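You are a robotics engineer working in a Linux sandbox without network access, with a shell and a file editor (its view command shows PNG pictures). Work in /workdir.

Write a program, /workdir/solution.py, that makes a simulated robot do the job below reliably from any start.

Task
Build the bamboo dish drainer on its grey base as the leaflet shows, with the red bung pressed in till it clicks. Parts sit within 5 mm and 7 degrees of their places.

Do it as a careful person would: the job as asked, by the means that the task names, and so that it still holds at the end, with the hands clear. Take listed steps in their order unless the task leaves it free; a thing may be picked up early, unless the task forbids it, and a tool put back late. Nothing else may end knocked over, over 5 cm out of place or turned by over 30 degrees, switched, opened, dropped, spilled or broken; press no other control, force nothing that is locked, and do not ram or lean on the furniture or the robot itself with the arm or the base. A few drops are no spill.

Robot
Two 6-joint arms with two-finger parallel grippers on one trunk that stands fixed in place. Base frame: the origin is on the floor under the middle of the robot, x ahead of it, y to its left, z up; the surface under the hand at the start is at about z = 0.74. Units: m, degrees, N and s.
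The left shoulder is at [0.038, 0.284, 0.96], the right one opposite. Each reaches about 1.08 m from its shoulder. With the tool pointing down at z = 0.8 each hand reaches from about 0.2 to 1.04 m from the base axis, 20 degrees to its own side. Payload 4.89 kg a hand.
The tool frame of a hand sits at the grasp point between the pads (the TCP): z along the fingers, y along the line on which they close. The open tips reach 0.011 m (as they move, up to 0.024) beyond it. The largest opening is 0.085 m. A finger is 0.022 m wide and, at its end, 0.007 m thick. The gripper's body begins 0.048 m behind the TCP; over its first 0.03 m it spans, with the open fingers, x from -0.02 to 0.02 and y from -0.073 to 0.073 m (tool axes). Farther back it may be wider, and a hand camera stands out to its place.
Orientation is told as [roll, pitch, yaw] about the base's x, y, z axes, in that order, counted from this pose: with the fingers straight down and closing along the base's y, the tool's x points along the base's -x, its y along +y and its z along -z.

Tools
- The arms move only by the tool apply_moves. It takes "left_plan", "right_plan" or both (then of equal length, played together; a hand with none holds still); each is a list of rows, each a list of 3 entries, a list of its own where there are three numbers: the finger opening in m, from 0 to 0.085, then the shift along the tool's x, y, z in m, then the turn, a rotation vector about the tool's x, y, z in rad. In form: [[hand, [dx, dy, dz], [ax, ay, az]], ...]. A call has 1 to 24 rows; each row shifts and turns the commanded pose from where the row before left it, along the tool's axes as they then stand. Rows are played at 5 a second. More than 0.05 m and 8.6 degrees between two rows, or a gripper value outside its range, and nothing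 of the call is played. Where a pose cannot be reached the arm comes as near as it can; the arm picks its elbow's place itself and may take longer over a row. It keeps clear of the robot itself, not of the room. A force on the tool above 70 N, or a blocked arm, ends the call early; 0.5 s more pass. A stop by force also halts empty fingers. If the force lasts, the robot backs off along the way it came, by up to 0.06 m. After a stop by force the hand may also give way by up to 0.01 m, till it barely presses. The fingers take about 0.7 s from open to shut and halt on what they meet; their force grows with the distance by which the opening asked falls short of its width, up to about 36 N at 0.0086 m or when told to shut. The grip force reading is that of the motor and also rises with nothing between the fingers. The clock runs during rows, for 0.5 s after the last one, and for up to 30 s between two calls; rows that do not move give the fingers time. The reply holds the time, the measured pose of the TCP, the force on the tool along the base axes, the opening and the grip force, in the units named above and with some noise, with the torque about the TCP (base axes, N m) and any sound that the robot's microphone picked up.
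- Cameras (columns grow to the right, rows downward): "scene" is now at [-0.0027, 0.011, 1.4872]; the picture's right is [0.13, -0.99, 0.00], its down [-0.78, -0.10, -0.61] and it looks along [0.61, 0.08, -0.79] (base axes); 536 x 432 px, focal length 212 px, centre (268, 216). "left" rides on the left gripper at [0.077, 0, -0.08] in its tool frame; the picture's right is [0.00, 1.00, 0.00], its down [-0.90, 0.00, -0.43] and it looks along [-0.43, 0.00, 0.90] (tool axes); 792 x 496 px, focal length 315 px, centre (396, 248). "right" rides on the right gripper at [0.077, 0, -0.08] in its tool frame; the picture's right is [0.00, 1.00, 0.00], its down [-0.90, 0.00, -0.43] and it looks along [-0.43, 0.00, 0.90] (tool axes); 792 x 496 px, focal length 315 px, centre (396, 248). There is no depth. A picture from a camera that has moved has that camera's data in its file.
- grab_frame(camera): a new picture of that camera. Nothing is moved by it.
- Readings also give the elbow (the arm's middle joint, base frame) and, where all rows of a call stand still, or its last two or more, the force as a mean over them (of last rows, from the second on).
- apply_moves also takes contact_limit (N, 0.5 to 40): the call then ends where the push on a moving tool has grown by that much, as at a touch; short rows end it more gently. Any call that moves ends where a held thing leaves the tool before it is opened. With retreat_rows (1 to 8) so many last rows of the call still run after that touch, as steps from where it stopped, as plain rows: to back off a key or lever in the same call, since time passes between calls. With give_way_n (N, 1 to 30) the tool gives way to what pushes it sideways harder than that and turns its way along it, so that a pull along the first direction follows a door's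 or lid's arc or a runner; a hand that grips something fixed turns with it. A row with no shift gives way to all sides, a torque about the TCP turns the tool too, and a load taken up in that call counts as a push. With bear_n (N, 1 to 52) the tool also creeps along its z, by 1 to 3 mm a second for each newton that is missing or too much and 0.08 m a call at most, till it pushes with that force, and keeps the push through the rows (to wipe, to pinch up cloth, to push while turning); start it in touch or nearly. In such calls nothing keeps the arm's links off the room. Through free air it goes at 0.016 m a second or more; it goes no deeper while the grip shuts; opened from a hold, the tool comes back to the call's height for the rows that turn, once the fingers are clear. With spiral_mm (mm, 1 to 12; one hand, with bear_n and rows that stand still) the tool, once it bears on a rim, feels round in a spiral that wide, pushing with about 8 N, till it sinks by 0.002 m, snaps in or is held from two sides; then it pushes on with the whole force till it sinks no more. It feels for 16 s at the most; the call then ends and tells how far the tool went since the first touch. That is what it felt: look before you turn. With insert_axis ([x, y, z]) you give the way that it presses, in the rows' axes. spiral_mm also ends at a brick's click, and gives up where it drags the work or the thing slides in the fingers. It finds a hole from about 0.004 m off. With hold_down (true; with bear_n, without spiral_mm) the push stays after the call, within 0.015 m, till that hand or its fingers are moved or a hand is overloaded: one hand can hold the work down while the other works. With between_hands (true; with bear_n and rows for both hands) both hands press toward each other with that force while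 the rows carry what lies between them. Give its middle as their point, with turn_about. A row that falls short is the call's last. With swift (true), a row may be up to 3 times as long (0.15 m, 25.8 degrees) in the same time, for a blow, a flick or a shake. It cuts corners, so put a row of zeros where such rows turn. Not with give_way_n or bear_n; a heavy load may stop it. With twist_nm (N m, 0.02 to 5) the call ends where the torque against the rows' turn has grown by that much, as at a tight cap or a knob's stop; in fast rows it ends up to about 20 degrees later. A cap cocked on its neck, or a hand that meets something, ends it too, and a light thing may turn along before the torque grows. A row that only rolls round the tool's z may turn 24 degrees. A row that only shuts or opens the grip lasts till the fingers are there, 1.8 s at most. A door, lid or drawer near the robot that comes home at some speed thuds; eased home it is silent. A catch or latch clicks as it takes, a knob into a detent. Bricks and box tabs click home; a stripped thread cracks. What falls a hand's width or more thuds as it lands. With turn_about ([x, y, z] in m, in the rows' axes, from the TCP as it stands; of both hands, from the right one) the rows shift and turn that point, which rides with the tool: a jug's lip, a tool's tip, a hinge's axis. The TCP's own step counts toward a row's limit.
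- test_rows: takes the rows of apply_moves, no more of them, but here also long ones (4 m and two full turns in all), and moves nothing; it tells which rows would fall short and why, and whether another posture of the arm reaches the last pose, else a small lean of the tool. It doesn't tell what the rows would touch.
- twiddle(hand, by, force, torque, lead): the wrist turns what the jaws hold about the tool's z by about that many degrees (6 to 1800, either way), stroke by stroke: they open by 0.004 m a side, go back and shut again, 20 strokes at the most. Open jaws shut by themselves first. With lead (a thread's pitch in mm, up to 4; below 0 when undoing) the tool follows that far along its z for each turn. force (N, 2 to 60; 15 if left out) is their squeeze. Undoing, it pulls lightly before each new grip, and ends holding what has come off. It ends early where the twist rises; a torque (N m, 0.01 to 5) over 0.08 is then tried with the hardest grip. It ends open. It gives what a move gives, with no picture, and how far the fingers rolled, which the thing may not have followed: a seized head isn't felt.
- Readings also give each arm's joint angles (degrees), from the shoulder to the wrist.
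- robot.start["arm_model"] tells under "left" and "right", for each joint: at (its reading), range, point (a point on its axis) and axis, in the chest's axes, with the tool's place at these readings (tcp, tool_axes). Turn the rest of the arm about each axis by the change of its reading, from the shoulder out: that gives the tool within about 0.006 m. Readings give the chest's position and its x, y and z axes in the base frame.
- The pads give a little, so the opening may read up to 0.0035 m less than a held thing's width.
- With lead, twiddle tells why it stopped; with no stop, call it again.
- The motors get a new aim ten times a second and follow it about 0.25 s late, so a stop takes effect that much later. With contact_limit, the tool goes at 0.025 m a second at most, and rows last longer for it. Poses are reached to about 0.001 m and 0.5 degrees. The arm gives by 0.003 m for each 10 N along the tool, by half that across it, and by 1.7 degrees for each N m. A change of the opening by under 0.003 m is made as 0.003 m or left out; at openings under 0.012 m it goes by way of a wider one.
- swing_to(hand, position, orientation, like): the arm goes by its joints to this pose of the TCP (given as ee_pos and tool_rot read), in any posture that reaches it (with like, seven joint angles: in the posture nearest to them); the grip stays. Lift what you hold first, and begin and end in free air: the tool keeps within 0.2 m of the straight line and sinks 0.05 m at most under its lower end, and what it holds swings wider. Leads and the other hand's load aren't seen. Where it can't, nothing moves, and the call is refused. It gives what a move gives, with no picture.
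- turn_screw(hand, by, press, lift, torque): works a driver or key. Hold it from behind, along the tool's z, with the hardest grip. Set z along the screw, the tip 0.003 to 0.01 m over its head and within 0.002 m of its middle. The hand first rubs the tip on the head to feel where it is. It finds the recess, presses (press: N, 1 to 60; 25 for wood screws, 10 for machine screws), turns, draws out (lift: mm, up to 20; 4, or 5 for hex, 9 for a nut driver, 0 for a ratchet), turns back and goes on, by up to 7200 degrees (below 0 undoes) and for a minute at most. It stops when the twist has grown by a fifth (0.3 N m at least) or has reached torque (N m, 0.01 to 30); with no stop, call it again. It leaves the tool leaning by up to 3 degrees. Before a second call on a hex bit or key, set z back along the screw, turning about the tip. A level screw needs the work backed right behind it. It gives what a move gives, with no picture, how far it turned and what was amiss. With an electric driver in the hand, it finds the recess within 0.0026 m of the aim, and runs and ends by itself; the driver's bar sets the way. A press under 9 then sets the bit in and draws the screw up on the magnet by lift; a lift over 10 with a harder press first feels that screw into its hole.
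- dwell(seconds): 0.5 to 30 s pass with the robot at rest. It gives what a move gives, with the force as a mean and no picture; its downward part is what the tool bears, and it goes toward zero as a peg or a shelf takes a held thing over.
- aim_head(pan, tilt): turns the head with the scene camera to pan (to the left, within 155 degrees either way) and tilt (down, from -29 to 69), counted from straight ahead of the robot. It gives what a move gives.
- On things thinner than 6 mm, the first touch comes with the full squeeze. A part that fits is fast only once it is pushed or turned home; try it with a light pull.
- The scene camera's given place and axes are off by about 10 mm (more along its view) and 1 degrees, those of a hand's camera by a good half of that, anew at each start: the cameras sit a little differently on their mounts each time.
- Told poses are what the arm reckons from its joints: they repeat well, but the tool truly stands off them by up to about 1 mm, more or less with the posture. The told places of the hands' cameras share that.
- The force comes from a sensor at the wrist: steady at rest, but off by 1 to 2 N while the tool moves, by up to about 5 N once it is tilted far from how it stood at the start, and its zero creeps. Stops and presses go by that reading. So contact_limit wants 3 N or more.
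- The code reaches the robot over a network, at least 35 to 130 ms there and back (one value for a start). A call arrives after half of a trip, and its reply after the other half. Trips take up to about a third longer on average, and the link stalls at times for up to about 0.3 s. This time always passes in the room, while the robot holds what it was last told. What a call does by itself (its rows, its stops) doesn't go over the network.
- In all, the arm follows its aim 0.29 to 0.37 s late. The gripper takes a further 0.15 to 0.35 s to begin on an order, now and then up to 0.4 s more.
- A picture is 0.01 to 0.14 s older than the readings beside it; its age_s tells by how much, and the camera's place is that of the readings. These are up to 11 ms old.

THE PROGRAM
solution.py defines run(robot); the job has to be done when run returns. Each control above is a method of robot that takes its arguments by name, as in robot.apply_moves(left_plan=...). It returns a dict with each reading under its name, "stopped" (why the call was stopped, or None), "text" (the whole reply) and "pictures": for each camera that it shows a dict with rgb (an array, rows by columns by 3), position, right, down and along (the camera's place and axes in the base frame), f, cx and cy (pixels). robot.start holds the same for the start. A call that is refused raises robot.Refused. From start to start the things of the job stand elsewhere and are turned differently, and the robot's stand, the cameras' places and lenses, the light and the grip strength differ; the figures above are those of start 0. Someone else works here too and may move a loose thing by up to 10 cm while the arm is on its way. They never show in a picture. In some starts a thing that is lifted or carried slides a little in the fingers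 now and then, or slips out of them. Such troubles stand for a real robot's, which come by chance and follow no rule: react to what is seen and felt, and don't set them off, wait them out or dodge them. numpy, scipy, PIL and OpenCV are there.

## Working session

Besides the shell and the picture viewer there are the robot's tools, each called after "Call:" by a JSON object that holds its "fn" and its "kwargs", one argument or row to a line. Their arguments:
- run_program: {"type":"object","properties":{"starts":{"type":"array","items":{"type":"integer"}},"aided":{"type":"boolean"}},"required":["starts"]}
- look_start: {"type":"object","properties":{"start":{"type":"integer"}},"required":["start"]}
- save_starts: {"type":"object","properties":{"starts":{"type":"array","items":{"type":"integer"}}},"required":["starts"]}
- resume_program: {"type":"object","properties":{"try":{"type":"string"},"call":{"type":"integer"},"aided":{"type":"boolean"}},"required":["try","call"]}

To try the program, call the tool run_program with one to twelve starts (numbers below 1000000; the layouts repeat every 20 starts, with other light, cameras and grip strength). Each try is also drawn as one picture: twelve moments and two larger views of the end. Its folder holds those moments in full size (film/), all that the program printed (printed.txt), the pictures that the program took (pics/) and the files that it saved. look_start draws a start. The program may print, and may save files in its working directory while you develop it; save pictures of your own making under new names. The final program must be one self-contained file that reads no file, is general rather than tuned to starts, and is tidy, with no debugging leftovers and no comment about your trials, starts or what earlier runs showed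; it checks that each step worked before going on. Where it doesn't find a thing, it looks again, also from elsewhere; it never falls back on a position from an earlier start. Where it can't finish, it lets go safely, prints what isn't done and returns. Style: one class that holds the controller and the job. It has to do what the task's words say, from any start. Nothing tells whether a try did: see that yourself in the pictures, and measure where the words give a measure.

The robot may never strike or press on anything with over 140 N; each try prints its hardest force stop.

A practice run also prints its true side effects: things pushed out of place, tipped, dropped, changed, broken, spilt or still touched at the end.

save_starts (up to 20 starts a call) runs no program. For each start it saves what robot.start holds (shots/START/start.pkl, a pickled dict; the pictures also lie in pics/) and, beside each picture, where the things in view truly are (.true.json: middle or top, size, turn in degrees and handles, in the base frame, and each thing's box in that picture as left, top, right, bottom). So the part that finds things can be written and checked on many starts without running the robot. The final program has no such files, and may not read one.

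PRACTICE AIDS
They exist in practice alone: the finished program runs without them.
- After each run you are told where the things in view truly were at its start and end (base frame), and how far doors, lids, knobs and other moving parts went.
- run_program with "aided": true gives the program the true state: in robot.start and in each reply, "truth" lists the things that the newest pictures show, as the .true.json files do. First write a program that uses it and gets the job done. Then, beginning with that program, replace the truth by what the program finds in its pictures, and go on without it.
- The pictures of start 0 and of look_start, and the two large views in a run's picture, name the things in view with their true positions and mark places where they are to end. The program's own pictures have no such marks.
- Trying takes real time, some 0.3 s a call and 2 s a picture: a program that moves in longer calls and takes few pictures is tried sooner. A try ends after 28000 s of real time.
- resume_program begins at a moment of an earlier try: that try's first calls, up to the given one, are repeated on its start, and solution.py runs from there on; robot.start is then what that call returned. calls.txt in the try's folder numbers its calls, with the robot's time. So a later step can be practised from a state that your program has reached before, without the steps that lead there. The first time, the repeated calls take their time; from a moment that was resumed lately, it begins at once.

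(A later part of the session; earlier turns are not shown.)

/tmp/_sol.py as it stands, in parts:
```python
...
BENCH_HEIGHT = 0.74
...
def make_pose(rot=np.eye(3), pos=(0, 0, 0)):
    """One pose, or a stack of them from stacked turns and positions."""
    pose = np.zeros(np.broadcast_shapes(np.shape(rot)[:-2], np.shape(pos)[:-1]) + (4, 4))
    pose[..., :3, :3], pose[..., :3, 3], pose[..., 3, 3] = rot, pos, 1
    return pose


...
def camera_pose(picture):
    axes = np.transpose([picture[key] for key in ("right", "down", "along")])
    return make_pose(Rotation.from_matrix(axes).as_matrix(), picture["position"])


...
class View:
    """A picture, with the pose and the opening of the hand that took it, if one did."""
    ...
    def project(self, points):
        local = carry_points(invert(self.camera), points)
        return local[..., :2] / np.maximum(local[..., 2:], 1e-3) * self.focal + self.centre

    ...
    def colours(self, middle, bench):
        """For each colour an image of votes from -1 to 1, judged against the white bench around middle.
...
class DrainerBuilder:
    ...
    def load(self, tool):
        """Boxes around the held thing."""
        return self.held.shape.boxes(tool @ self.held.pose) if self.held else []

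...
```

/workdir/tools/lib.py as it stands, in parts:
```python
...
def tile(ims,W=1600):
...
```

Call:
{"fn": "run_program", "kwargs": {
  "starts": [1002,3000,3043,3048,3063,3065,3056,3089,3001,3080,3112,3031]
}}

```text
start 1002: the program ran to its end; ended at 545 s after 292 calls; force stops 0; side effects: none; picture: runs/040_start1002/film.png
truly, at the start (base frame, m): notched drainer foot middle [0.53, 0.417, 0.76], turned -90.0 degrees; drilled drainer rail middle [0.55, 0.521, 0.761], turned 0.0 degrees; notched drainer foot middle [0.53, 0.365, 0.76], turned -90.0 degrees; drilled drainer rail middle [0.55, 0.469, 0.761], turned 0.0 degrees; plate peg middle [0.636, -0.207, 0.799], turned -91.0 degrees; plate peg middle [0.636, -0.257, 0.799], turned -91.0 degrees; plate peg middle [0.589, -0.157, 0.799], turned -91.0 degrees; plate peg middle [0.588, -0.207, 0.799], turned -91.0 degrees; plate peg middle [0.588, -0.257, 0.799], turned -91.0 degrees; tall glass post middle [0.637, -0.157, 0.823], turned -91.0 degrees; plate peg middle [0.587, -0.307, 0.799], turned -91.0 degrees; plate peg middle [0.541, -0.156, 0.799], turned -91.0 degrees; plate peg middle [0.54, -0.206, 0.799], turned -91.0 degrees; plate peg middle [0.54, -0.256, 0.799], turned -91.0 degrees; plate peg middle [0.539, -0.306, 0.799], turned -91.0 degrees; tall glass post middle [0.635, -0.307, 0.823], turned -91.0 degrees
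truly, at the end (base frame, m): notched drainer foot middle [0.581, 0.039, 0.758], turned -90.0 degrees; drilled drainer rail middle [0.539, 0.143, 0.763], turned -90.0 degrees; notched drainer foot middle [0.581, 0.249, 0.758], turned -90.0 degrees; drilled drainer rail middle [0.623, 0.143, 0.763], turned -90.0 degrees; plate peg middle [0.538, 0.095, 0.81], turned -69.0 degrees; plate peg middle [0.538, 0.127, 0.81], turned 11.0 degrees; plate peg middle [0.538, 0.159, 0.81], turned -42.0 degrees; plate peg middle [0.538, 0.191, 0.81], turned -36.0 degrees; plate peg middle [0.538, 0.223, 0.81], turned -47.0 degrees; tall glass post middle [0.538, 0.063, 0.834], turned -80.0 degrees; plate peg middle [0.623, 0.095, 0.81], turned -25.0 degrees; plate peg middle [0.623, 0.127, 0.81], turned -41.0 degrees; plate peg middle [0.622, 0.159, 0.81], turned -42.0 degrees; plate peg middle [0.622, 0.191, 0.81], turned -38.0 degrees; plate peg middle [0.623, 0.223, 0.81], turned -25.0 degrees; tall glass post middle [0.622, 0.063, 0.834], turned -55.0 degrees
The bung has clicked home.
The drainer is built.
calls 292 t 544.8

start 3000: the program ran to its end; ended at 579 s after 305 calls; force stops 0; side effects: none; picture: runs/040_start3000/film.png
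truly, at the start (base frame, m): notched drainer foot middle [0.58, 0.417, 0.76], turned -90.0 degrees; drilled drainer rail middle [0.6, 0.521, 0.761], turned 0.0 degrees; notched drainer foot middle [0.58, 0.365, 0.76], turned -90.0 degrees; drilled drainer rail middle [0.6, 0.469, 0.761], turned 0.0 degrees; plate peg middle [0.705, -0.202, 0.799], turned -90.0 degrees; plate peg middle [0.705, -0.252, 0.799], turned -90.0 degrees; plate peg middle [0.657, -0.152, 0.799], turned -90.0 degrees; plate peg middle [0.657, -0.202, 0.799], turned -90.0 degrees; plate peg middle [0.657, -0.252, 0.799], turned -90.0 degrees; tall glass post middle [0.705, -0.152, 0.823], turned -90.0 degrees; plate peg middle [0.657, -0.302, 0.799], turned -90.0 degrees; plate peg middle [0.609, -0.152, 0.799], turned -90.0 degrees; plate peg middle [0.609, -0.202, 0.799], turned -90.0 degrees; plate peg middle [0.609, -0.252, 0.799], turned -90.0 degrees; plate peg middle [0.609, -0.302, 0.799], turned -90.0 degrees; tall glass post middle [0.705, -0.302, 0.823], turned -90.0 degrees
truly, at the end (base frame, m): notched drainer foot middle [0.63, 0.038, 0.758], turned -90.0 degrees; drilled drainer rail middle [0.587, 0.143, 0.763], turned -90.0 degrees; notched drainer foot middle [0.63, 0.248, 0.758], turned -90.0 degrees; drilled drainer rail middle [0.671, 0.143, 0.763], turned -90.0 degrees; plate peg middle [0.587, 0.095, 0.81], turned -69.0 degrees; plate peg middle [0.587, 0.126, 0.81], turned -75.0 degrees; plate peg middle [0.587, 0.159, 0.81], turned -44.0 degrees; plate peg middle [0.587, 0.191, 0.81], turned -38.0 degrees; plate peg middle [0.671, 0.096, 0.81], turned -36.0 degrees; tall glass post middle [0.587, 0.063, 0.834], turned -71.0 degrees; plate peg middle [0.588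, 0.222, 0.81], turned -40.0 degrees; plate peg middle [0.671, 0.127, 0.81], turned -61.0 degrees; plate peg middle [0.672, 0.159, 0.81], turned -35.0 degrees; plate peg middle [0.672, 0.191, 0.81], turned -30.0 degrees; plate peg middle [0.671, 0.224, 0.81], turned -51.0 degrees; tall glass post middle [0.671, 0.063, 0.834], turned -58.0 degrees
The bung has clicked home.
The drainer is built.
calls 305 t 579.1

start 3043: the program ran to its end; ended at 593 s after 326 calls; force stops 0; side effects: none; picture: runs/040_start3043/film.png
truly, at the start (base frame, m): notched drainer foot middle [0.589, 0.507, 0.76], turned -89.0 degrees; drilled drainer rail middle [0.6, 0.471, 0.761], turned 0.0 degrees; notched drainer foot middle [0.58, 0.315, 0.76], turned -90.0 degrees; drilled drainer rail middle [0.6, 0.419, 0.761], turned 0.0 degrees; plate peg middle [0.677, -0.224, 0.799], turned -90.0 degrees; plate peg middle [0.677, -0.274, 0.799], turned -90.0 degrees; plate peg middle [0.629, -0.174, 0.799], turned -90.0 degrees; plate peg middle [0.629, -0.224, 0.799], turned -90.0 degrees; plate peg middle [0.629, -0.274, 0.799], turned -90.0 degrees; tall glass post middle [0.677, -0.174, 0.823], turned -90.0 degrees; plate peg middle [0.629, -0.324, 0.799], turned -90.0 degrees; plate peg middle [0.581, -0.174, 0.799], turned -90.0 degrees; plate peg middle [0.581, -0.224, 0.799], turned -90.0 degrees; plate peg middle [0.581, -0.274, 0.799], turned -90.0 degrees; plate peg middle [0.581, -0.324, 0.799], turned -90.0 degrees; tall glass post middle [0.677, -0.324, 0.823], turned -90.0 degrees
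truly, at the end (base frame, m): notched drainer foot middle [0.631, 0.199, 0.758], turned -90.0 degrees; drilled drainer rail middle [0.673, 0.094, 0.763], turned -90.0 degrees; notched drainer foot middle [0.631, -0.011, 0.758], turned 90.0 degrees; drilled drainer rail middle [0.589, 0.094, 0.763], turned -90.0 degrees; plate peg middle [0.589, 0.078, 0.81], turned -86.0 degrees; plate peg middle [0.589, 0.046, 0.81], turned -75.0 degrees; plate peg middle [0.672, 0.046, 0.81], turned -44.0 degrees; plate peg middle [0.589, 0.174, 0.81], turned -51.0 degrees; plate peg middle [0.589, 0.142, 0.81], turned -38.0 degrees; tall glass post middle [0.672, 0.014, 0.834], turned -71.0 degrees; plate peg middle [0.589, 0.11, 0.81], turned -30.0 degrees; plate peg middle [0.673, 0.174, 0.81], turned -73.0 degrees; plate peg middle [0.673, 0.142, 0.81], turned -38.0 degrees; plate peg middle [0.673, 0.11, 0.81], turned -31.0 degrees; plate peg middle [0.672, 0.078, 0.81], turned -40.0 degrees; tall glass post middle [0.589, 0.014, 0.834], turned -58.0 degrees
The bung has clicked home.
Trouble: the foot is no longer where it was
The drainer is built.
calls 326 t 593.1

start 3048: the program ran to its end; ended at 640 s after 350 calls; force stops 0; side effects: none; picture: runs/040_start3048/film.png
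truly, at the start (base frame, m): notched drainer foot middle [0.481, 0.486, 0.752], turned 100.0 degrees; drilled drainer rail middle [0.5, 0.421, 0.761], turned 0.0 degrees; notched drainer foot middle [0.471, 0.274, 0.76], turned -124.0 degrees; drilled drainer rail middle [0.5, 0.369, 0.761], turned 0.0 degrees; plate peg middle [0.595, -0.281, 0.799], turned -83.0 degrees; plate peg middle [0.601, -0.33, 0.799], turned -83.0 degrees; plate peg middle [0.542, -0.236, 0.799], turned -83.0 degrees; plate peg middle [0.548, -0.286, 0.799], turned -83.0 degrees; plate peg middle [0.553, -0.336, 0.799], turned -83.0 degrees; tall glass post middle [0.59, -0.231, 0.823], turned -83.0 degrees; plate peg middle [0.559, -0.385, 0.799], turned -83.0 degrees; plate peg middle [0.494, -0.242, 0.799], turned -83.0 degrees; plate peg middle [0.5, -0.292, 0.799], turned -83.0 degrees; plate peg middle [0.506, -0.341, 0.799], turned -83.0 degrees; plate peg middle [0.511, -0.391, 0.799], turned -83.0 degrees; tall glass post middle [0.607, -0.38, 0.823], turned -83.0 degrees
truly, at the end (base frame, m): notched drainer foot middle [0.531, -0.061, 0.758], turned 90.0 degrees; drilled drainer rail middle [0.489, 0.044, 0.763], turned -90.0 degrees; notched drainer foot middle [0.531, 0.149, 0.758], turned -90.0 degrees; drilled drainer rail middle [0.573, 0.044, 0.763], turned -90.0 degrees; plate peg middle [0.489, 0.028, 0.81], turned 21.0 degrees; plate peg middle [0.489, -0.004, 0.81], turned 7.0 degrees; plate peg middle [0.573, -0.004, 0.81], turned -25.0 degrees; plate peg middle [0.49, 0.124, 0.81], turned -40.0 degrees; plate peg middle [0.489, 0.092, 0.81], turned -17.0 degrees; tall glass post middle [0.573, -0.036, 0.834], turned -62.0 degrees; plate peg middle [0.489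, 0.06, 0.81], turned -15.0 degrees; plate peg middle [0.573, 0.124, 0.81], turned -66.0 degrees; plate peg middle [0.573, 0.092, 0.81], turned -19.0 degrees; plate peg middle [0.573, 0.06, 0.81], turned -13.0 degrees; plate peg middle [0.573, 0.028, 0.81], turned -16.0 degrees; tall glass post middle [0.489, -0.036, 0.834], turned -47.0 degrees
Trouble: the bung doesn't go in
The bung has clicked home.
The drainer is built.
calls 350 t 639.5

start 3063: the program ran to its end; ended at 545 s after 294 calls; force stops 0; side effects: none; picture: runs/040_start3063/film.png
truly, at the start (base frame, m): notched drainer foot middle [0.589, 0.507, 0.76], turned -89.0 degrees; drilled drainer rail middle [0.6, 0.471, 0.761], turned 0.0 degrees; notched drainer foot middle [0.58, 0.315, 0.76], turned -90.0 degrees; drilled drainer rail middle [0.6, 0.419, 0.761], turned 0.0 degrees; plate peg middle [0.677, -0.224, 0.799], turned -90.0 degrees; plate peg middle [0.677, -0.274, 0.799], turned -90.0 degrees; plate peg middle [0.629, -0.174, 0.799], turned -90.0 degrees; plate peg middle [0.629, -0.224, 0.799], turned -90.0 degrees; plate peg middle [0.629, -0.274, 0.799], turned -90.0 degrees; tall glass post middle [0.677, -0.174, 0.823], turned -90.0 degrees; plate peg middle [0.629, -0.324, 0.799], turned -90.0 degrees; plate peg middle [0.581, -0.174, 0.799], turned -90.0 degrees; plate peg middle [0.581, -0.224, 0.799], turned -90.0 degrees; plate peg middle [0.581, -0.274, 0.799], turned -90.0 degrees; plate peg middle [0.581, -0.324, 0.799], turned -90.0 degrees; tall glass post middle [0.677, -0.324, 0.823], turned -90.0 degrees
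truly, at the end (base frame, m): notched drainer foot middle [0.631, -0.012, 0.758], turned -90.0 degrees; drilled drainer rail middle [0.673, 0.093, 0.763], turned -90.0 degrees; notched drainer foot middle [0.631, 0.198, 0.758], turned -90.0 degrees; drilled drainer rail middle [0.589, 0.093, 0.763], turned -90.0 degrees; plate peg middle [0.59, 0.046, 0.81], turned -68.0 degrees; plate peg middle [0.589, 0.077, 0.81], turned -70.0 degrees; plate peg middle [0.674, 0.045, 0.81], turned -46.0 degrees; plate peg middle [0.589, 0.173, 0.81], turned -45.0 degrees; plate peg middle [0.589, 0.141, 0.81], turned -31.0 degrees; tall glass post middle [0.674, 0.013, 0.834], turned -64.0 degrees; plate peg middle [0.59, 0.11, 0.81], turned -20.0 degrees; plate peg middle [0.673, 0.141, 0.81], turned -37.0 degrees; plate peg middle [0.673, 0.109, 0.81], turned -31.0 degrees; plate peg middle [0.673, 0.173, 0.81], turned -56.0 degrees; plate peg middle [0.673, 0.077, 0.81], turned -27.0 degrees; tall glass post middle [0.59, 0.013, 0.834], turned -53.0 degrees
The bung has clicked home.
The drainer is built.
calls 294 t 544.6

start 3065: the program ran to its end; ended at 545 s after 292 calls; force stops 0; side effects: none; picture: runs/040_start3065/film.png
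truly, at the start (base frame, m): notched drainer foot middle [0.58, 0.417, 0.76], turned -90.0 degrees; drilled drainer rail middle [0.6, 0.521, 0.761], turned 0.0 degrees; notched drainer foot middle [0.58, 0.365, 0.76], turned -90.0 degrees; drilled drainer rail middle [0.6, 0.469, 0.761], turned 0.0 degrees; plate peg middle [0.698, -0.183, 0.799], turned -81.0 degrees; plate peg middle [0.706, -0.233, 0.799], turned -81.0 degrees; plate peg middle [0.643, -0.141, 0.799], turned -81.0 degrees; plate peg middle [0.651, -0.191, 0.799], turned -81.0 degrees; plate peg middle [0.659, -0.24, 0.799], turned -81.0 degrees; tall glass post middle [0.691, -0.134, 0.823], turned -81.0 degrees; plate peg middle [0.666, -0.29, 0.799], turned -81.0 degrees; plate peg middle [0.596, -0.149, 0.799], turned -81.0 degrees; plate peg middle [0.604, -0.198, 0.799], turned -81.0 degrees; plate peg middle [0.611, -0.247, 0.799], turned -81.0 degrees; plate peg middle [0.619, -0.297, 0.799], turned -81.0 degrees; tall glass post middle [0.714, -0.282, 0.823], turned -81.0 degrees
truly, at the end (base frame, m): notched drainer foot middle [0.631, 0.038, 0.758], turned -90.0 degrees; drilled drainer rail middle [0.589, 0.143, 0.763], turned -90.0 degrees; notched drainer foot middle [0.631, 0.248, 0.758], turned -90.0 degrees; drilled drainer rail middle [0.673, 0.143, 0.763], turned -90.0 degrees; plate peg middle [0.589, 0.127, 0.81], turned 26.0 degrees; plate peg middle [0.589, 0.095, 0.81], turned 14.0 degrees; plate peg middle [0.674, 0.095, 0.81], turned -55.0 degrees; plate peg middle [0.589, 0.223, 0.81], turned -66.0 degrees; plate peg middle [0.589, 0.191, 0.81], turned -22.0 degrees; tall glass post middle [0.673, 0.063, 0.834], turned -71.0 degrees; plate peg middle [0.589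, 0.159, 0.81], turned -25.0 degrees; plate peg middle [0.674, 0.223, 0.81], turned -50.0 degrees; plate peg middle [0.673, 0.191, 0.81], turned -32.0 degrees; plate peg middle [0.674, 0.159, 0.81], turned -27.0 degrees; plate peg middle [0.673, 0.128, 0.81], turned -19.0 degrees; tall glass post middle [0.589, 0.063, 0.834], turned -55.0 degrees
The bung has clicked home.
The drainer is built.
calls 292 t 544.8

start 3056: the program ran to its end; ended at 558 s after 290 calls; force stops 0; side effects: none; picture: runs/040_start3056/film.png
truly, at the start (base frame, m): notched drainer foot middle [0.525, 0.416, 0.76], turned -95.0 degrees; drilled drainer rail middle [0.555, 0.518, 0.761], turned -5.0 degrees; notched drainer foot middle [0.521, 0.364, 0.76], turned -95.0 degrees; drilled drainer rail middle [0.55, 0.466, 0.761], turned -5.0 degrees; plate peg middle [0.64, -0.2, 0.799], turned -81.0 degrees; plate peg middle [0.648, -0.249, 0.799], turned -81.0 degrees; plate peg middle [0.584, -0.158, 0.799], turned -81.0 degrees; plate peg middle [0.592, -0.207, 0.799], turned -81.0 degrees; plate peg middle [0.6, -0.256, 0.799], turned -81.0 degrees; tall glass post middle [0.632, -0.15, 0.823], turned -81.0 degrees; plate peg middle [0.608, -0.306, 0.799], turned -81.0 degrees; plate peg middle [0.537, -0.165, 0.799], turned -81.0 degrees; plate peg middle [0.545, -0.215, 0.799], turned -81.0 degrees; plate peg middle [0.553, -0.264, 0.799], turned -81.0 degrees; plate peg middle [0.561, -0.313, 0.799], turned -81.0 degrees; tall glass post middle [0.655, -0.298, 0.823], turned -81.0 degrees
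truly, at the end (base frame, m): notched drainer foot middle [0.58, 0.038, 0.758], turned -90.0 degrees; drilled drainer rail middle [0.538, 0.143, 0.763], turned -90.0 degrees; notched drainer foot middle [0.581, 0.248, 0.758], turned -90.0 degrees; drilled drainer rail middle [0.623, 0.143, 0.763], turned -90.0 degrees; plate peg middle [0.538, 0.127, 0.81], turned 14.0 degrees; plate peg middle [0.538, 0.095, 0.81], turned -13.0 degrees; plate peg middle [0.623, 0.095, 0.81], turned -39.0 degrees; plate peg middle [0.539, 0.223, 0.81], turned -41.0 degrees; plate peg middle [0.539, 0.191, 0.81], turned -19.0 degrees; tall glass post middle [0.623, 0.063, 0.834], turned -63.0 degrees; plate peg middle [0.538, 0.159, 0.81], turned -21.0 degrees; plate peg middle [0.623, 0.222, 0.81], turned -55.0 degrees; plate peg middle [0.623, 0.191, 0.81], turned -27.0 degrees; plate peg middle [0.623, 0.159, 0.81], turned -23.0 degrees; plate peg middle [0.623, 0.127, 0.81], turned -15.0 degrees; tall glass post middle [0.538, 0.063, 0.834], turned -48.0 degrees
The bung has clicked home.
The drainer is built.
calls 290 t 557.9

start 3089: the program ran to its end; ended at 557 s after 300 calls; force stops 0; side effects: none; picture: runs/040_start3089/film.png
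truly, at the start (base frame, m): notched drainer foot middle [0.48, 0.317, 0.76], turned -90.0 degrees; drilled drainer rail middle [0.5, 0.421, 0.761], turned 0.0 degrees; notched drainer foot middle [0.48, 0.265, 0.76], turned -90.0 degrees; drilled drainer rail middle [0.5, 0.369, 0.761], turned 0.0 degrees; plate peg middle [0.607, -0.306, 0.799], turned -85.0 degrees; plate peg middle [0.612, -0.356, 0.799], turned -85.0 degrees; plate peg middle [0.555, -0.261, 0.799], turned -85.0 degrees; plate peg middle [0.559, -0.31, 0.799], turned -85.0 degrees; plate peg middle [0.564, -0.36, 0.799], turned -85.0 degrees; tall glass post middle [0.603, -0.257, 0.823], turned -85.0 degrees; plate peg middle [0.568, -0.41, 0.799], turned -85.0 degrees; plate peg middle [0.507, -0.265, 0.799], turned -85.0 degrees; plate peg middle [0.512, -0.314, 0.799], turned -85.0 degrees; plate peg middle [0.516, -0.364, 0.799], turned -85.0 degrees; plate peg middle [0.52, -0.414, 0.799], turned -85.0 degrees; tall glass post middle [0.616, -0.406, 0.823], turned -85.0 degrees
truly, at the end (base frame, m): notched drainer foot middle [0.531, 0.149, 0.758], turned -90.0 degrees; drilled drainer rail middle [0.573, 0.044, 0.763], turned -90.0 degrees; notched drainer foot middle [0.531, -0.061, 0.758], turned -90.0 degrees; drilled drainer rail middle [0.489, 0.044, 0.763], turned -90.0 degrees; plate peg middle [0.49, 0.028, 0.81], turned -6.0 degrees; plate peg middle [0.489, -0.004, 0.81], turned 20.0 degrees; plate peg middle [0.574, -0.004, 0.81], turned -33.0 degrees; plate peg middle [0.49, 0.124, 0.81], turned -34.0 degrees; plate peg middle [0.489, 0.092, 0.81], turned -11.0 degrees; tall glass post middle [0.573, -0.036, 0.834], turned -65.0 degrees; plate peg middle [0.49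, 0.061, 0.81], turned -12.0 degrees; plate peg middle [0.574, 0.125, 0.81], turned -59.0 degrees; plate peg middle [0.574, 0.092, 0.81], turned -16.0 degrees; plate peg middle [0.573, 0.061, 0.81], turned -33.0 degrees; plate peg middle [0.574, 0.028, 0.81], turned -9.0 degrees; tall glass post middle [0.49, -0.036, 0.834], turned -38.0 degrees
The bung has clicked home.
The drainer is built.
calls 300 t 557.1

start 3001: the program ran to its end; ended at 752 s after 410 calls; force stops 0; side effects: none; picture: runs/040_start3001/film.png
truly, at the start (base frame, m): notched drainer foot middle [0.63, 0.267, 0.76], turned -90.0 degrees; drilled drainer rail middle [0.65, 0.371, 0.761], turned 0.0 degrees; notched drainer foot middle [0.63, 0.215, 0.76], turned -90.0 degrees; drilled drainer rail middle [0.65, 0.319, 0.761], turned 0.0 degrees; plate peg middle [0.739, -0.357, 0.799], turned -87.0 degrees; plate peg middle [0.742, -0.407, 0.799], turned -87.0 degrees; plate peg middle [0.688, -0.31, 0.799], turned -87.0 degrees; plate peg middle [0.691, -0.359, 0.799], turned -87.0 degrees; plate peg middle [0.694, -0.409, 0.799], turned -87.0 degrees; tall glass post middle [0.736, -0.307, 0.823], turned -87.0 degrees; plate peg middle [0.696, -0.459, 0.799], turned -87.0 degrees; plate peg middle [0.64, -0.312, 0.799], turned -87.0 degrees; plate peg middle [0.643, -0.362, 0.799], turned -87.0 degrees; plate peg middle [0.646, -0.412, 0.799], turned -87.0 degrees; plate peg middle [0.648, -0.462, 0.799], turned -87.0 degrees; tall glass post middle [0.744, -0.457, 0.823], turned -87.0 degrees
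truly, at the end (base frame, m): notched drainer foot middle [0.681, 0.099, 0.758], turned -90.0 degrees; drilled drainer rail middle [0.639, -0.006, 0.763], turned -90.0 degrees; notched drainer foot middle [0.68, -0.111, 0.758], turned -90.0 degrees; drilled drainer rail middle [0.723, -0.007, 0.763], turned -90.0 degrees; plate peg middle [0.639, -0.022, 0.81], turned -7.0 degrees; plate peg middle [0.639, -0.054, 0.81], turned 14.0 degrees; plate peg middle [0.723, -0.055, 0.81], turned -28.0 degrees; plate peg middle [0.639, 0.074, 0.81], turned -56.0 degrees; plate peg middle [0.639, 0.042, 0.81], turned -17.0 degrees; tall glass post middle [0.722, -0.087, 0.834], turned -70.0 degrees; plate peg middle [0.639, 0.01, 0.81], turned -13.0 degrees; plate peg middle [0.723, 0.073, 0.81], turned -51.0 degrees; plate peg middle [0.723, 0.041, 0.81], turned -25.0 degrees; plate peg middle [0.723, 0.009, 0.81], turned -10.0 degrees; plate peg middle [0.723, -0.023, 0.81], turned -16.0 degrees; tall glass post middle [0.639, -0.086, 0.834], turned -53.0 degrees
The bung has clicked home.
The drainer is built.
calls 410 t 752.4

start 3080: the program ran to its end; ended at 648 s after 353 calls; force stops 0; side effects: none; picture: runs/040_start3080/film.png
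truly, at the start (base frame, m): notched drainer foot middle [0.58, 0.417, 0.76], turned -90.0 degrees; drilled drainer rail middle [0.6, 0.521, 0.761], turned 0.0 degrees; notched drainer foot middle [0.58, 0.365, 0.76], turned -90.0 degrees; drilled drainer rail middle [0.6, 0.469, 0.761], turned 0.0 degrees; plate peg middle [0.705, -0.202, 0.799], turned -90.0 degrees; plate peg middle [0.705, -0.252, 0.799], turned -90.0 degrees; plate peg middle [0.657, -0.152, 0.799], turned -90.0 degrees; plate peg middle [0.657, -0.202, 0.799], turned -90.0 degrees; plate peg middle [0.657, -0.252, 0.799], turned -90.0 degrees; tall glass post middle [0.705, -0.152, 0.823], turned -90.0 degrees; plate peg middle [0.657, -0.302, 0.799], turned -90.0 degrees; plate peg middle [0.609, -0.152, 0.799], turned -90.0 degrees; plate peg middle [0.609, -0.202, 0.799], turned -90.0 degrees; plate peg middle [0.609, -0.252, 0.799], turned -90.0 degrees; plate peg middle [0.609, -0.302, 0.799], turned -90.0 degrees; tall glass post middle [0.705, -0.302, 0.823], turned -90.0 degrees
truly, at the end (base frame, m): notched drainer foot middle [0.629, 0.249, 0.758], turned -90.0 degrees; drilled drainer rail middle [0.588, 0.144, 0.763], turned -90.0 degrees; notched drainer foot middle [0.63, 0.039, 0.758], turned -90.0 degrees; drilled drainer rail middle [0.672, 0.144, 0.763], turned -90.0 degrees; plate peg middle [0.587, 0.096, 0.81], turned -80.0 degrees; plate peg middle [0.587, 0.128, 0.81], turned -67.0 degrees; plate peg middle [0.587, 0.16, 0.81], turned -60.0 degrees; plate peg middle [0.587, 0.224, 0.81], turned -49.0 degrees; plate peg middle [0.672, 0.096, 0.81], turned -38.0 degrees; tall glass post middle [0.588, 0.064, 0.834], turned -72.0 degrees; plate peg middle [0.588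, 0.192, 0.81], turned -45.0 degrees; plate peg middle [0.671, 0.16, 0.81], turned -43.0 degrees; plate peg middle [0.671, 0.192, 0.81], turned -33.0 degrees; plate peg middle [0.671, 0.224, 0.81], turned -75.0 degrees; plate peg middle [0.672, 0.128, 0.81], turned -45.0 degrees; tall glass post middle [0.672, 0.064, 0.834], turned -61.0 degrees
Trouble: the fingers have missed the bung
The bung has clicked home.
The drainer is built.
calls 353 t 648.0

start 3112: the program ran to its end; ended at 614 s after 336 calls; force stops 0; side effects: none; picture: runs/040_start3112/film.png
truly, at the start (base frame, m): notched drainer foot middle [0.627, 0.411, 0.76], turned -95.0 degrees; drilled drainer rail middle [0.656, 0.512, 0.761], turned -5.0 degrees; notched drainer foot middle [0.622, 0.359, 0.76], turned -95.0 degrees; drilled drainer rail middle [0.651, 0.461, 0.761], turned -5.0 degrees; plate peg middle [0.758, -0.187, 0.799], turned -92.0 degrees; plate peg middle [0.755, -0.237, 0.799], turned -92.0 degrees; plate peg middle [0.712, -0.135, 0.799], turned -92.0 degrees; plate peg middle [0.71, -0.185, 0.799], turned -92.0 degrees; plate peg middle [0.707, -0.235, 0.799], turned -92.0 degrees; tall glass post middle [0.76, -0.137, 0.823], turned -92.0 degrees; plate peg middle [0.705, -0.285, 0.799], turned -92.0 degrees; plate peg middle [0.664, -0.133, 0.799], turned -92.0 degrees; plate peg middle [0.662, -0.183, 0.799], turned -92.0 degrees; plate peg middle [0.659, -0.233, 0.799], turned -92.0 degrees; plate peg middle [0.657, -0.283, 0.799], turned -92.0 degrees; tall glass post middle [0.753, -0.287, 0.823], turned -92.0 degrees
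truly, at the end (base frame, m): notched drainer foot middle [0.681, 0.039, 0.758], turned -90.0 degrees; drilled drainer rail middle [0.638, 0.144, 0.763], turned -90.0 degrees; notched drainer foot middle [0.68, 0.249, 0.758], turned -90.0 degrees; drilled drainer rail middle [0.722, 0.144, 0.763], turned -90.0 degrees; plate peg middle [0.638, 0.096, 0.81], turned -67.0 degrees; plate peg middle [0.638, 0.127, 0.81], turned -75.0 degrees; plate peg middle [0.638, 0.159, 0.81], turned -40.0 degrees; plate peg middle [0.638, 0.192, 0.81], turned -77.0 degrees; plate peg middle [0.638, 0.224, 0.81], turned -81.0 degrees; tall glass post middle [0.638, 0.064, 0.834], turned -70.0 degrees; plate peg middle [0.722, 0.096, 0.81], turned -51.0 degrees; plate peg middle [0.722, 0.128, 0.81], turned -28.0 degrees; plate peg middle [0.722, 0.16, 0.81], turned -47.0 degrees; plate peg middle [0.722, 0.192, 0.81], turned -45.0 degrees; plate peg middle [0.722, 0.224, 0.81], turned -65.0 degrees; tall glass post middle [0.722, 0.064, 0.834], turned -97.0 degrees
The bung has clicked home.
The drainer is built.
calls 336 t 613.8

start 3031: the program ran to its end; ended at 569 s after 298 calls; force stops 0; side effects: none; picture: runs/040_start3031/film.png
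truly, at the start (base frame, m): notched drainer foot middle [0.628, 0.34, 0.76], turned -94.0 degrees; drilled drainer rail middle [0.655, 0.442, 0.761], turned -4.0 degrees; notched drainer foot middle [0.624, 0.288, 0.76], turned -94.0 degrees; drilled drainer rail middle [0.651, 0.39, 0.761], turned -4.0 degrees; plate peg middle [0.748, -0.285, 0.799], turned -86.0 degrees; plate peg middle [0.751, -0.335, 0.799], turned -86.0 degrees; plate peg middle [0.697, -0.239, 0.799], turned -86.0 degrees; plate peg middle [0.7, -0.289, 0.799], turned -86.0 degrees; plate peg middle [0.703, -0.338, 0.799], turned -86.0 degrees; tall glass post middle [0.745, -0.235, 0.823], turned -86.0 degrees; plate peg middle [0.707, -0.388, 0.799], turned -86.0 degrees; plate peg middle [0.649, -0.242, 0.799], turned -86.0 degrees; plate peg middle [0.652, -0.292, 0.799], turned -86.0 degrees; plate peg middle [0.656, -0.342, 0.799], turned -86.0 degrees; plate peg middle [0.659, -0.392, 0.799], turned -86.0 degrees; tall glass post middle [0.755, -0.385, 0.823], turned -86.0 degrees
truly, at the end (base frame, m): notched drainer foot middle [0.681, -0.062, 0.758], turned -90.0 degrees; drilled drainer rail middle [0.639, 0.043, 0.763], turned -90.0 degrees; notched drainer foot middle [0.681, 0.148, 0.758], turned -90.0 degrees; drilled drainer rail middle [0.723, 0.043, 0.763], turned -90.0 degrees; plate peg middle [0.639, 0.027, 0.81], turned 10.0 degrees; plate peg middle [0.639, -0.004, 0.81], turned 7.0 degrees; plate peg middle [0.723, -0.005, 0.81], turned -28.0 degrees; plate peg middle [0.639, 0.123, 0.81], turned -61.0 degrees; plate peg middle [0.639, 0.091, 0.81], turned -23.0 degrees; tall glass post middle [0.723, -0.036, 0.834], turned -77.0 degrees; plate peg middle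 [0.639, 0.06, 0.81], turned -14.0 degrees; plate peg middle [0.723, 0.124, 0.81], turned -70.0 degrees; plate peg middle [0.723, 0.091, 0.81], turned -23.0 degrees; plate peg middle [0.723, 0.059, 0.81], turned -24.0 degrees; plate peg middle [0.723, 0.027, 0.81], turned -16.0 degrees; tall glass post middle [0.639, -0.037, 0.834], turned -58.0 degrees
The bung has clicked home.
The drainer is built.
calls 298 t 569.2
```

```bash
cd /workdir; cat tools/dbg.sh; sed -n 1,200p runs/040_start3048/dbg.txt | awk '$1<140' | grep -v " peg \| post \| rail \| foot " | cut -c1-210 | head -70; python3 - <<'EOF'
exec(open('/workdir/tools/lib.py').read())
ahead = make_pose(pos=(0.6, 0, BENCH_HEIGHT)); ims=[]
for k in (3078,3084):
    p=pickle.load(open('shots/%d/start.pkl'%k,'rb'))['pictures']['scene']
    view=View(p,camera_pose(p)); c=view.colours(ahead[:3,3],ahead)['grey']
    ims+=[cv2.resize(x[100:300,130:400],None,fx=2.5,fy=2.5,interpolation=0) for x in (p['rgb'][...,::-1],np.dstack([(c*127+128).astype('u1')]*3))]
    u=view.project(np.array([0.73,-0.04,0.746]) if k==3078 else np.array([.58,.01,.746])).astype(int); print(k,view.rgb[u[1]-3:u[1]+3,u[0]-9:u[0]+9].mean((0,1)),view.rgb[u[1]+22:u[1]+26,u[0]-9:u[0]+9].mean((0,1)))
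cv2.imwrite('v/a.png',tile(ims,1400))
EOF
```

```text
#!/bin/bash
# usage: dbg.sh run from to
awk -v a=${2:-0} -v b=${3:-99999} '$1>=a && $1<=b' /workdir/runs/$1/dbg.txt | sed -e 's/stopped in row \([0-9]*\).*changed by.*/STOP\1/' -e 's/  */ /g' -e 's/\[ /[/g' | cut -c1-170
  12   16.4 seek [87, 63, 64, 87, 87, 63]
  12   16.4 cal right [530.77   9.07 739.39][-0. -0.  1.] 0.94 0.90 0.83
  22   33.6 seek [96, 73, 95, 73, 71, 95]
  22   33.6 cal left [530.56   8.81 739.19][-0. -0.  1.] 0.93 0.94 0.89
  31   46.5 mat 0.87 758 [501.23 344.55 739.41][-0. -0.  1.]
  41   88.2 review base 0.87 0.59 2139 [ 2.49  2.12  0.    0.   -0.   -0.1 ]
  41   88.2 rack 0.87 2084 [ 494.95 -315.53  739.4 ][-0. -0.  1.]
  41   88.2 cup 0.90 669 [ 455.81 -426.17  794.92][-0.01 -0.01  1.  ]
  41   88.2 bung 0.88 463 [ 445.86 -350.63  756.32][-0.02 -0.01  1.  ]
  41   88.2 plan bung right  c1.2 w14 open [28, 28] at [ 445.86 -350.63  756.19] | lean  0 roll  -23 | lean  0 roll   -5
  44  104.8 review bung 0.86 0.82 152 [-0.82 -0.94  0.16  0.05  0.01 -0.  ]
  50  114.1 grip bung 0.92 0.89 67 [-0.37 -0.01  0.11  0.    0.09  0.  ]
  50  114.1 review base 0.57 0.32 408 [-1.77  0.3  -0.   -0.   -0.    0.12]
  50  114.1 aim [0. 0. 0.]
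  51  117.2 press 7 [ 0.08 -0.14  9.11 -0.11 -0.28 -0.13] [0.1, 0.3, 0.7]  stopped in row 9 (right hand): the force on the tool changed by as much as was asked; the commanded pose now lies on the row's line, as
  53  119.9 grip bung 0.94 0.91 73 [-0.31  0.    0.49 -0.01 -0.1  -0.  ]
  53  119.9 review base 0.68 0.28 564 [-0.08 -0.31 -0.   -0.   -0.   -0.15]
  53  119.9 aim [-0.25  0.25  0.  ]
  54  124.1 press 7 [-0.33  0.61  8.92 -0.1  -0.27 -0.1 ] [0.3, -0.4, 1.2]  stopped in row 10 (right hand): the force on the tool changed by as much as was asked; the commanded pose now lies on the row's line, 
  55  126.0 press 10 [-0.33  0.61  8.92 -0.1  -0.27 -0.1 ] [0.0, 0.2, 0.9]  stopped in row 7 (right hand): the force on the tool changed by as much as was asked; the commanded pose now lies on the row's line, a
  57  127.7 grip bung 0.95 0.93 74 [-0.03 -0.02  0.16 -0.01  0.22 -0.  ]
  57  127.7 review base 0.54 0.29 362 [-0.18  0.6   0.   -0.   -0.    0.08]
  57  127.7 aim [ 0.  -0.5  0. ]
  58  130.8 press 7 [ 0.1  -1.01  8.76 -0.12 -0.15 -0.17] [-0.4, 0.4, 0.9]  stopped in row 10 (right hand): the force on the tool changed by as much as was asked; the commanded pose now lies on the row's line, 
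  59  132.7 press 10 [ 0.2  -0.91  8.66 -0.12 -0.15 -0.17] [-0.6, 0.4, 0.8]  stopped in row 7 (right hand): the force on the tool changed by as much as was asked; the commanded pose now lies on the row's line, 
  61  134.8 grip bung 0.95 0.91 74 [-0.13  0.01  0.2  -0.    0.08  0.  ]
  61  134.8 review base 0.57 0.33 473 [ 0.25 -0.24 -0.   -0.    0.   -0.12]
  61  134.8 aim [0.75 0.25 0.  ]
  62  138.5 press 7 [ 0.58  0.38  8.46 -0.14 -0.08 -0.13] [0.3, 0.1, 1.4]  stopped in row 10 (right hand): the force on the tool changed by as much as was asked; the commanded pose now lies on the row's line, a
  63  140.5 press 10 [ 0.68  0.48  8.46 -0.14 -0.08 -0.13] [0.4, 0.0, 1.3]  stopped in row 8 (right hand): the force on the tool changed by as much as was asked; the commanded pose now lies on the row's line, a
  64  143.4 press 32 [ 1.28  0.68  6.56  0.04 -0.34 -0.03] [0.1, -0.2, 1.8]  stopped in row 11 (right hand): the force on the tool changed by as much as was asked; the commanded pose now lies on the row's line,
  66  145.3 grip bung 0.84 0.82 71 [-0.13 -0.1  -0.85 -0.04  0.3   0.  ]
  66  145.3 review base 0.57 0.35 431 [ 0.01  0.37 -0.   -0.   -0.    0.07]
  66  145.3 aim [-0.75 -0.25  0.  ]
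  67  148.8 press 7 [-1.29 -0.67  7.51 -0.   -0.04  0.  ] [0.1, 0.0, 1.2]  stopped in row 11 (right hand): the force on the tool changed by as much as was asked; the commanded pose now lies on the row's line, a
  68  150.9 press 10 [-1.29 -0.57  7.51 -0.   -0.04  0.  ] [-0.2, 0.2, 1.3]  stopped in row 8 (right hand): the force on the tool changed by as much as was asked; the commanded pose now lies on the row's line, 
  69  153.8 press 32 [-0.49 -0.27  7.31  0.19  0.01  0.11] [0.3, -0.4, 1.3]  stopped in row 11 (right hand): the force on the tool changed by as much as was asked; the commanded pose now lies on the row's line,
  71  156.5 grip bung 0.87 0.84 73 [ 0.17  0.06 -0.44 -0.01  0.38  0.  ]
  71  156.5 review base 0.66 0.27 572 [ 0.07 -0.83 -0.   -0.   -0.   -0.03]
  71  156.5 aim [0.75 0.   0.  ]
  72  160.9 press 7 [ 0.7  -0.    7.85  0.01 -0.06  0.08] [-0.2, -0.2, 0.6]  stopped in row 11 (right hand): the force on the tool changed by as much as was asked; the commanded pose now lies on the row's line,
  73  162.9 press 10 [ 0.7  -0.    7.85  0.01 -0.06  0.08] [0.3, -0.4, 1.5]  stopped in row 8 (right hand): the force on the tool changed by as much as was asked; the commanded pose now lies on the row's line, 
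  74  165.7 press 32 [ 0.7  -0.    7.85  0.11 -0.03  0.08] [0.0, -0.4, 1.8]  stopped in row 11 (right hand): the force on the tool changed by as much as was asked; the commanded pose now lies on the row's line,
  76  167.4 grip bung 0.89 0.86 73 [ 0.33  0.02 -0.31 -0.01  0.25  0.  ]
  76  167.4 review base 0.50 0.29 375 [-0.07  0.81  0.   -0.   -0.    0.05]
  76  167.4 aim [-1.25  0.25  0.  ]
  77  170.4 press 7 [-0.94 -0.22  8.35  0.05  0.22  0.05] [0.3, 0.2, 1.1]  stopped in row 10 (right hand): the force on the tool changed by as much as was asked; the commanded pose now lies on the row's line, a
  78  172.4 press 10 [-0.84 -0.22  8.35  0.05  0.22  0.05] [0.4, 0.5, 1.1]  stopped in row 8 (right hand): the force on the tool changed by as much as was asked; the commanded pose now lies on the row's line, a
  79  175.2 press 32 [-0.54 -0.02  8.25  0.05  0.22  0.05] [0.4, 0.4, 1.5]  stopped in row 11 (right hand): the force on the tool changed by as much as was asked; the commanded pose now lies on the row's line, 
  80  177.3 TROUBLE the bung doesn't go in
  82  179.4 grip bung 0.95 0.93 73 [-0.01 -0.   -0.05  0.01  0.04 -0.  ]
  91  189.4 review base 0.91 0.82 3387 [-0.48 -2.27  0.    0.    0.    0.13]
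  91  189.4 plan bung right  c1.3 w14 open [0, 28] at [ 0.07 -0.05 27.96] | lean  6 roll   76 | lean  1 roll   71
  94  192.5 grip bung 0.93 0.91 73 [ 0.13  0.06 -0.06  0.01  0.05 -0.  ]
  94  192.5 review base 0.78 0.71 607 [-0.11 -0.86  0.    0.   -0.   -0.06]
  94  192.5 aim [0. 0. 0.]
  95  196.2 press 7 [-0.12 -0.44  6.47 -0.   -0.01  0.27] [0.3, 0.0, 1.5]  stopped in row 11 (right hand): the force on the tool changed by as much as was asked; the commanded pose now lies on the row's line, a
  96  198.5 press 10 [-0.22 -0.34  5.17 -0.   -0.01  0.27] [0.3, 0.1, -0.5]  stopped in row 9 (right hand): the force on the tool changed by as much as was asked; the commanded pose now lies on the row's line, 
  97  201.6 press 32 [-0.12 -0.04  0.67 -0.2  -0.11  0.27] [-7.7, -3.3, 28.2] snap None
 101  205.9 review bung 0.85 0.65 120 [ 0.3  -0.39  0.64 -0.26  0.34  0.  ]
 111  223.4 review base 0.63 0.56 378 [-0.17  0.07 -0.    0.    0.    0.04]
 111  223.4 aim [0. 0. 0.]
 112  227.9 press 7 [ 0.    0.17 -0.71 -0.01 -0.15  0.17] [0.4, -0.8, 1.1]  stopped in row 15 (left hand): the force on the tool changed by as much as was asked; the commanded pose now lies on the row's line, a
 124  245.1 review base 0.85 0.68 637 [ 1.11 -0.35  0.   -0.   -0.   -0.05]
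 124  245.1 aim [0. 0. 0.]
 125  249.0 press 7 [-0.4   0.23  4.57  0.06 -0.24  0.11] [0.3, -0.2, 0.0]  stopped in row 13 (left hand): the force on the tool changed by as much as was asked; the commanded pose now lies on the row's line, a
 126  251.4 press 10 [-0.3   0.13  4.57  0.06 -0.24  0.11] [0.2, -0.1, 0.2]  stopped in row 10 (left hand): the force on the tool changed by as much as was asked; the commanded pose now lies on the row's line, 
 127  254.4 press 16 [-0.4   0.03  4.57  0.06 -0.24  0.01] [-0.4, 0.1, 0.6]  stopped in row 12 (left hand): the force on the tool changed by as much as was asked; the commanded pose now lies on the row's line, 
 129  257.3 review base 0.88 0.75 678 [-0.18 -0.1   0.   -0.   -0.    0.07]
 131  258.9 review base 0.87 0.73 667 [-0.28  0.15  0.   -0.   -0.    0.03]
3078 [194.55 193.72 182.9 ] [254.35 254.2  249.33]
3084 [174.95 164.1  148.18] [253.58 232.71 197.44]
```

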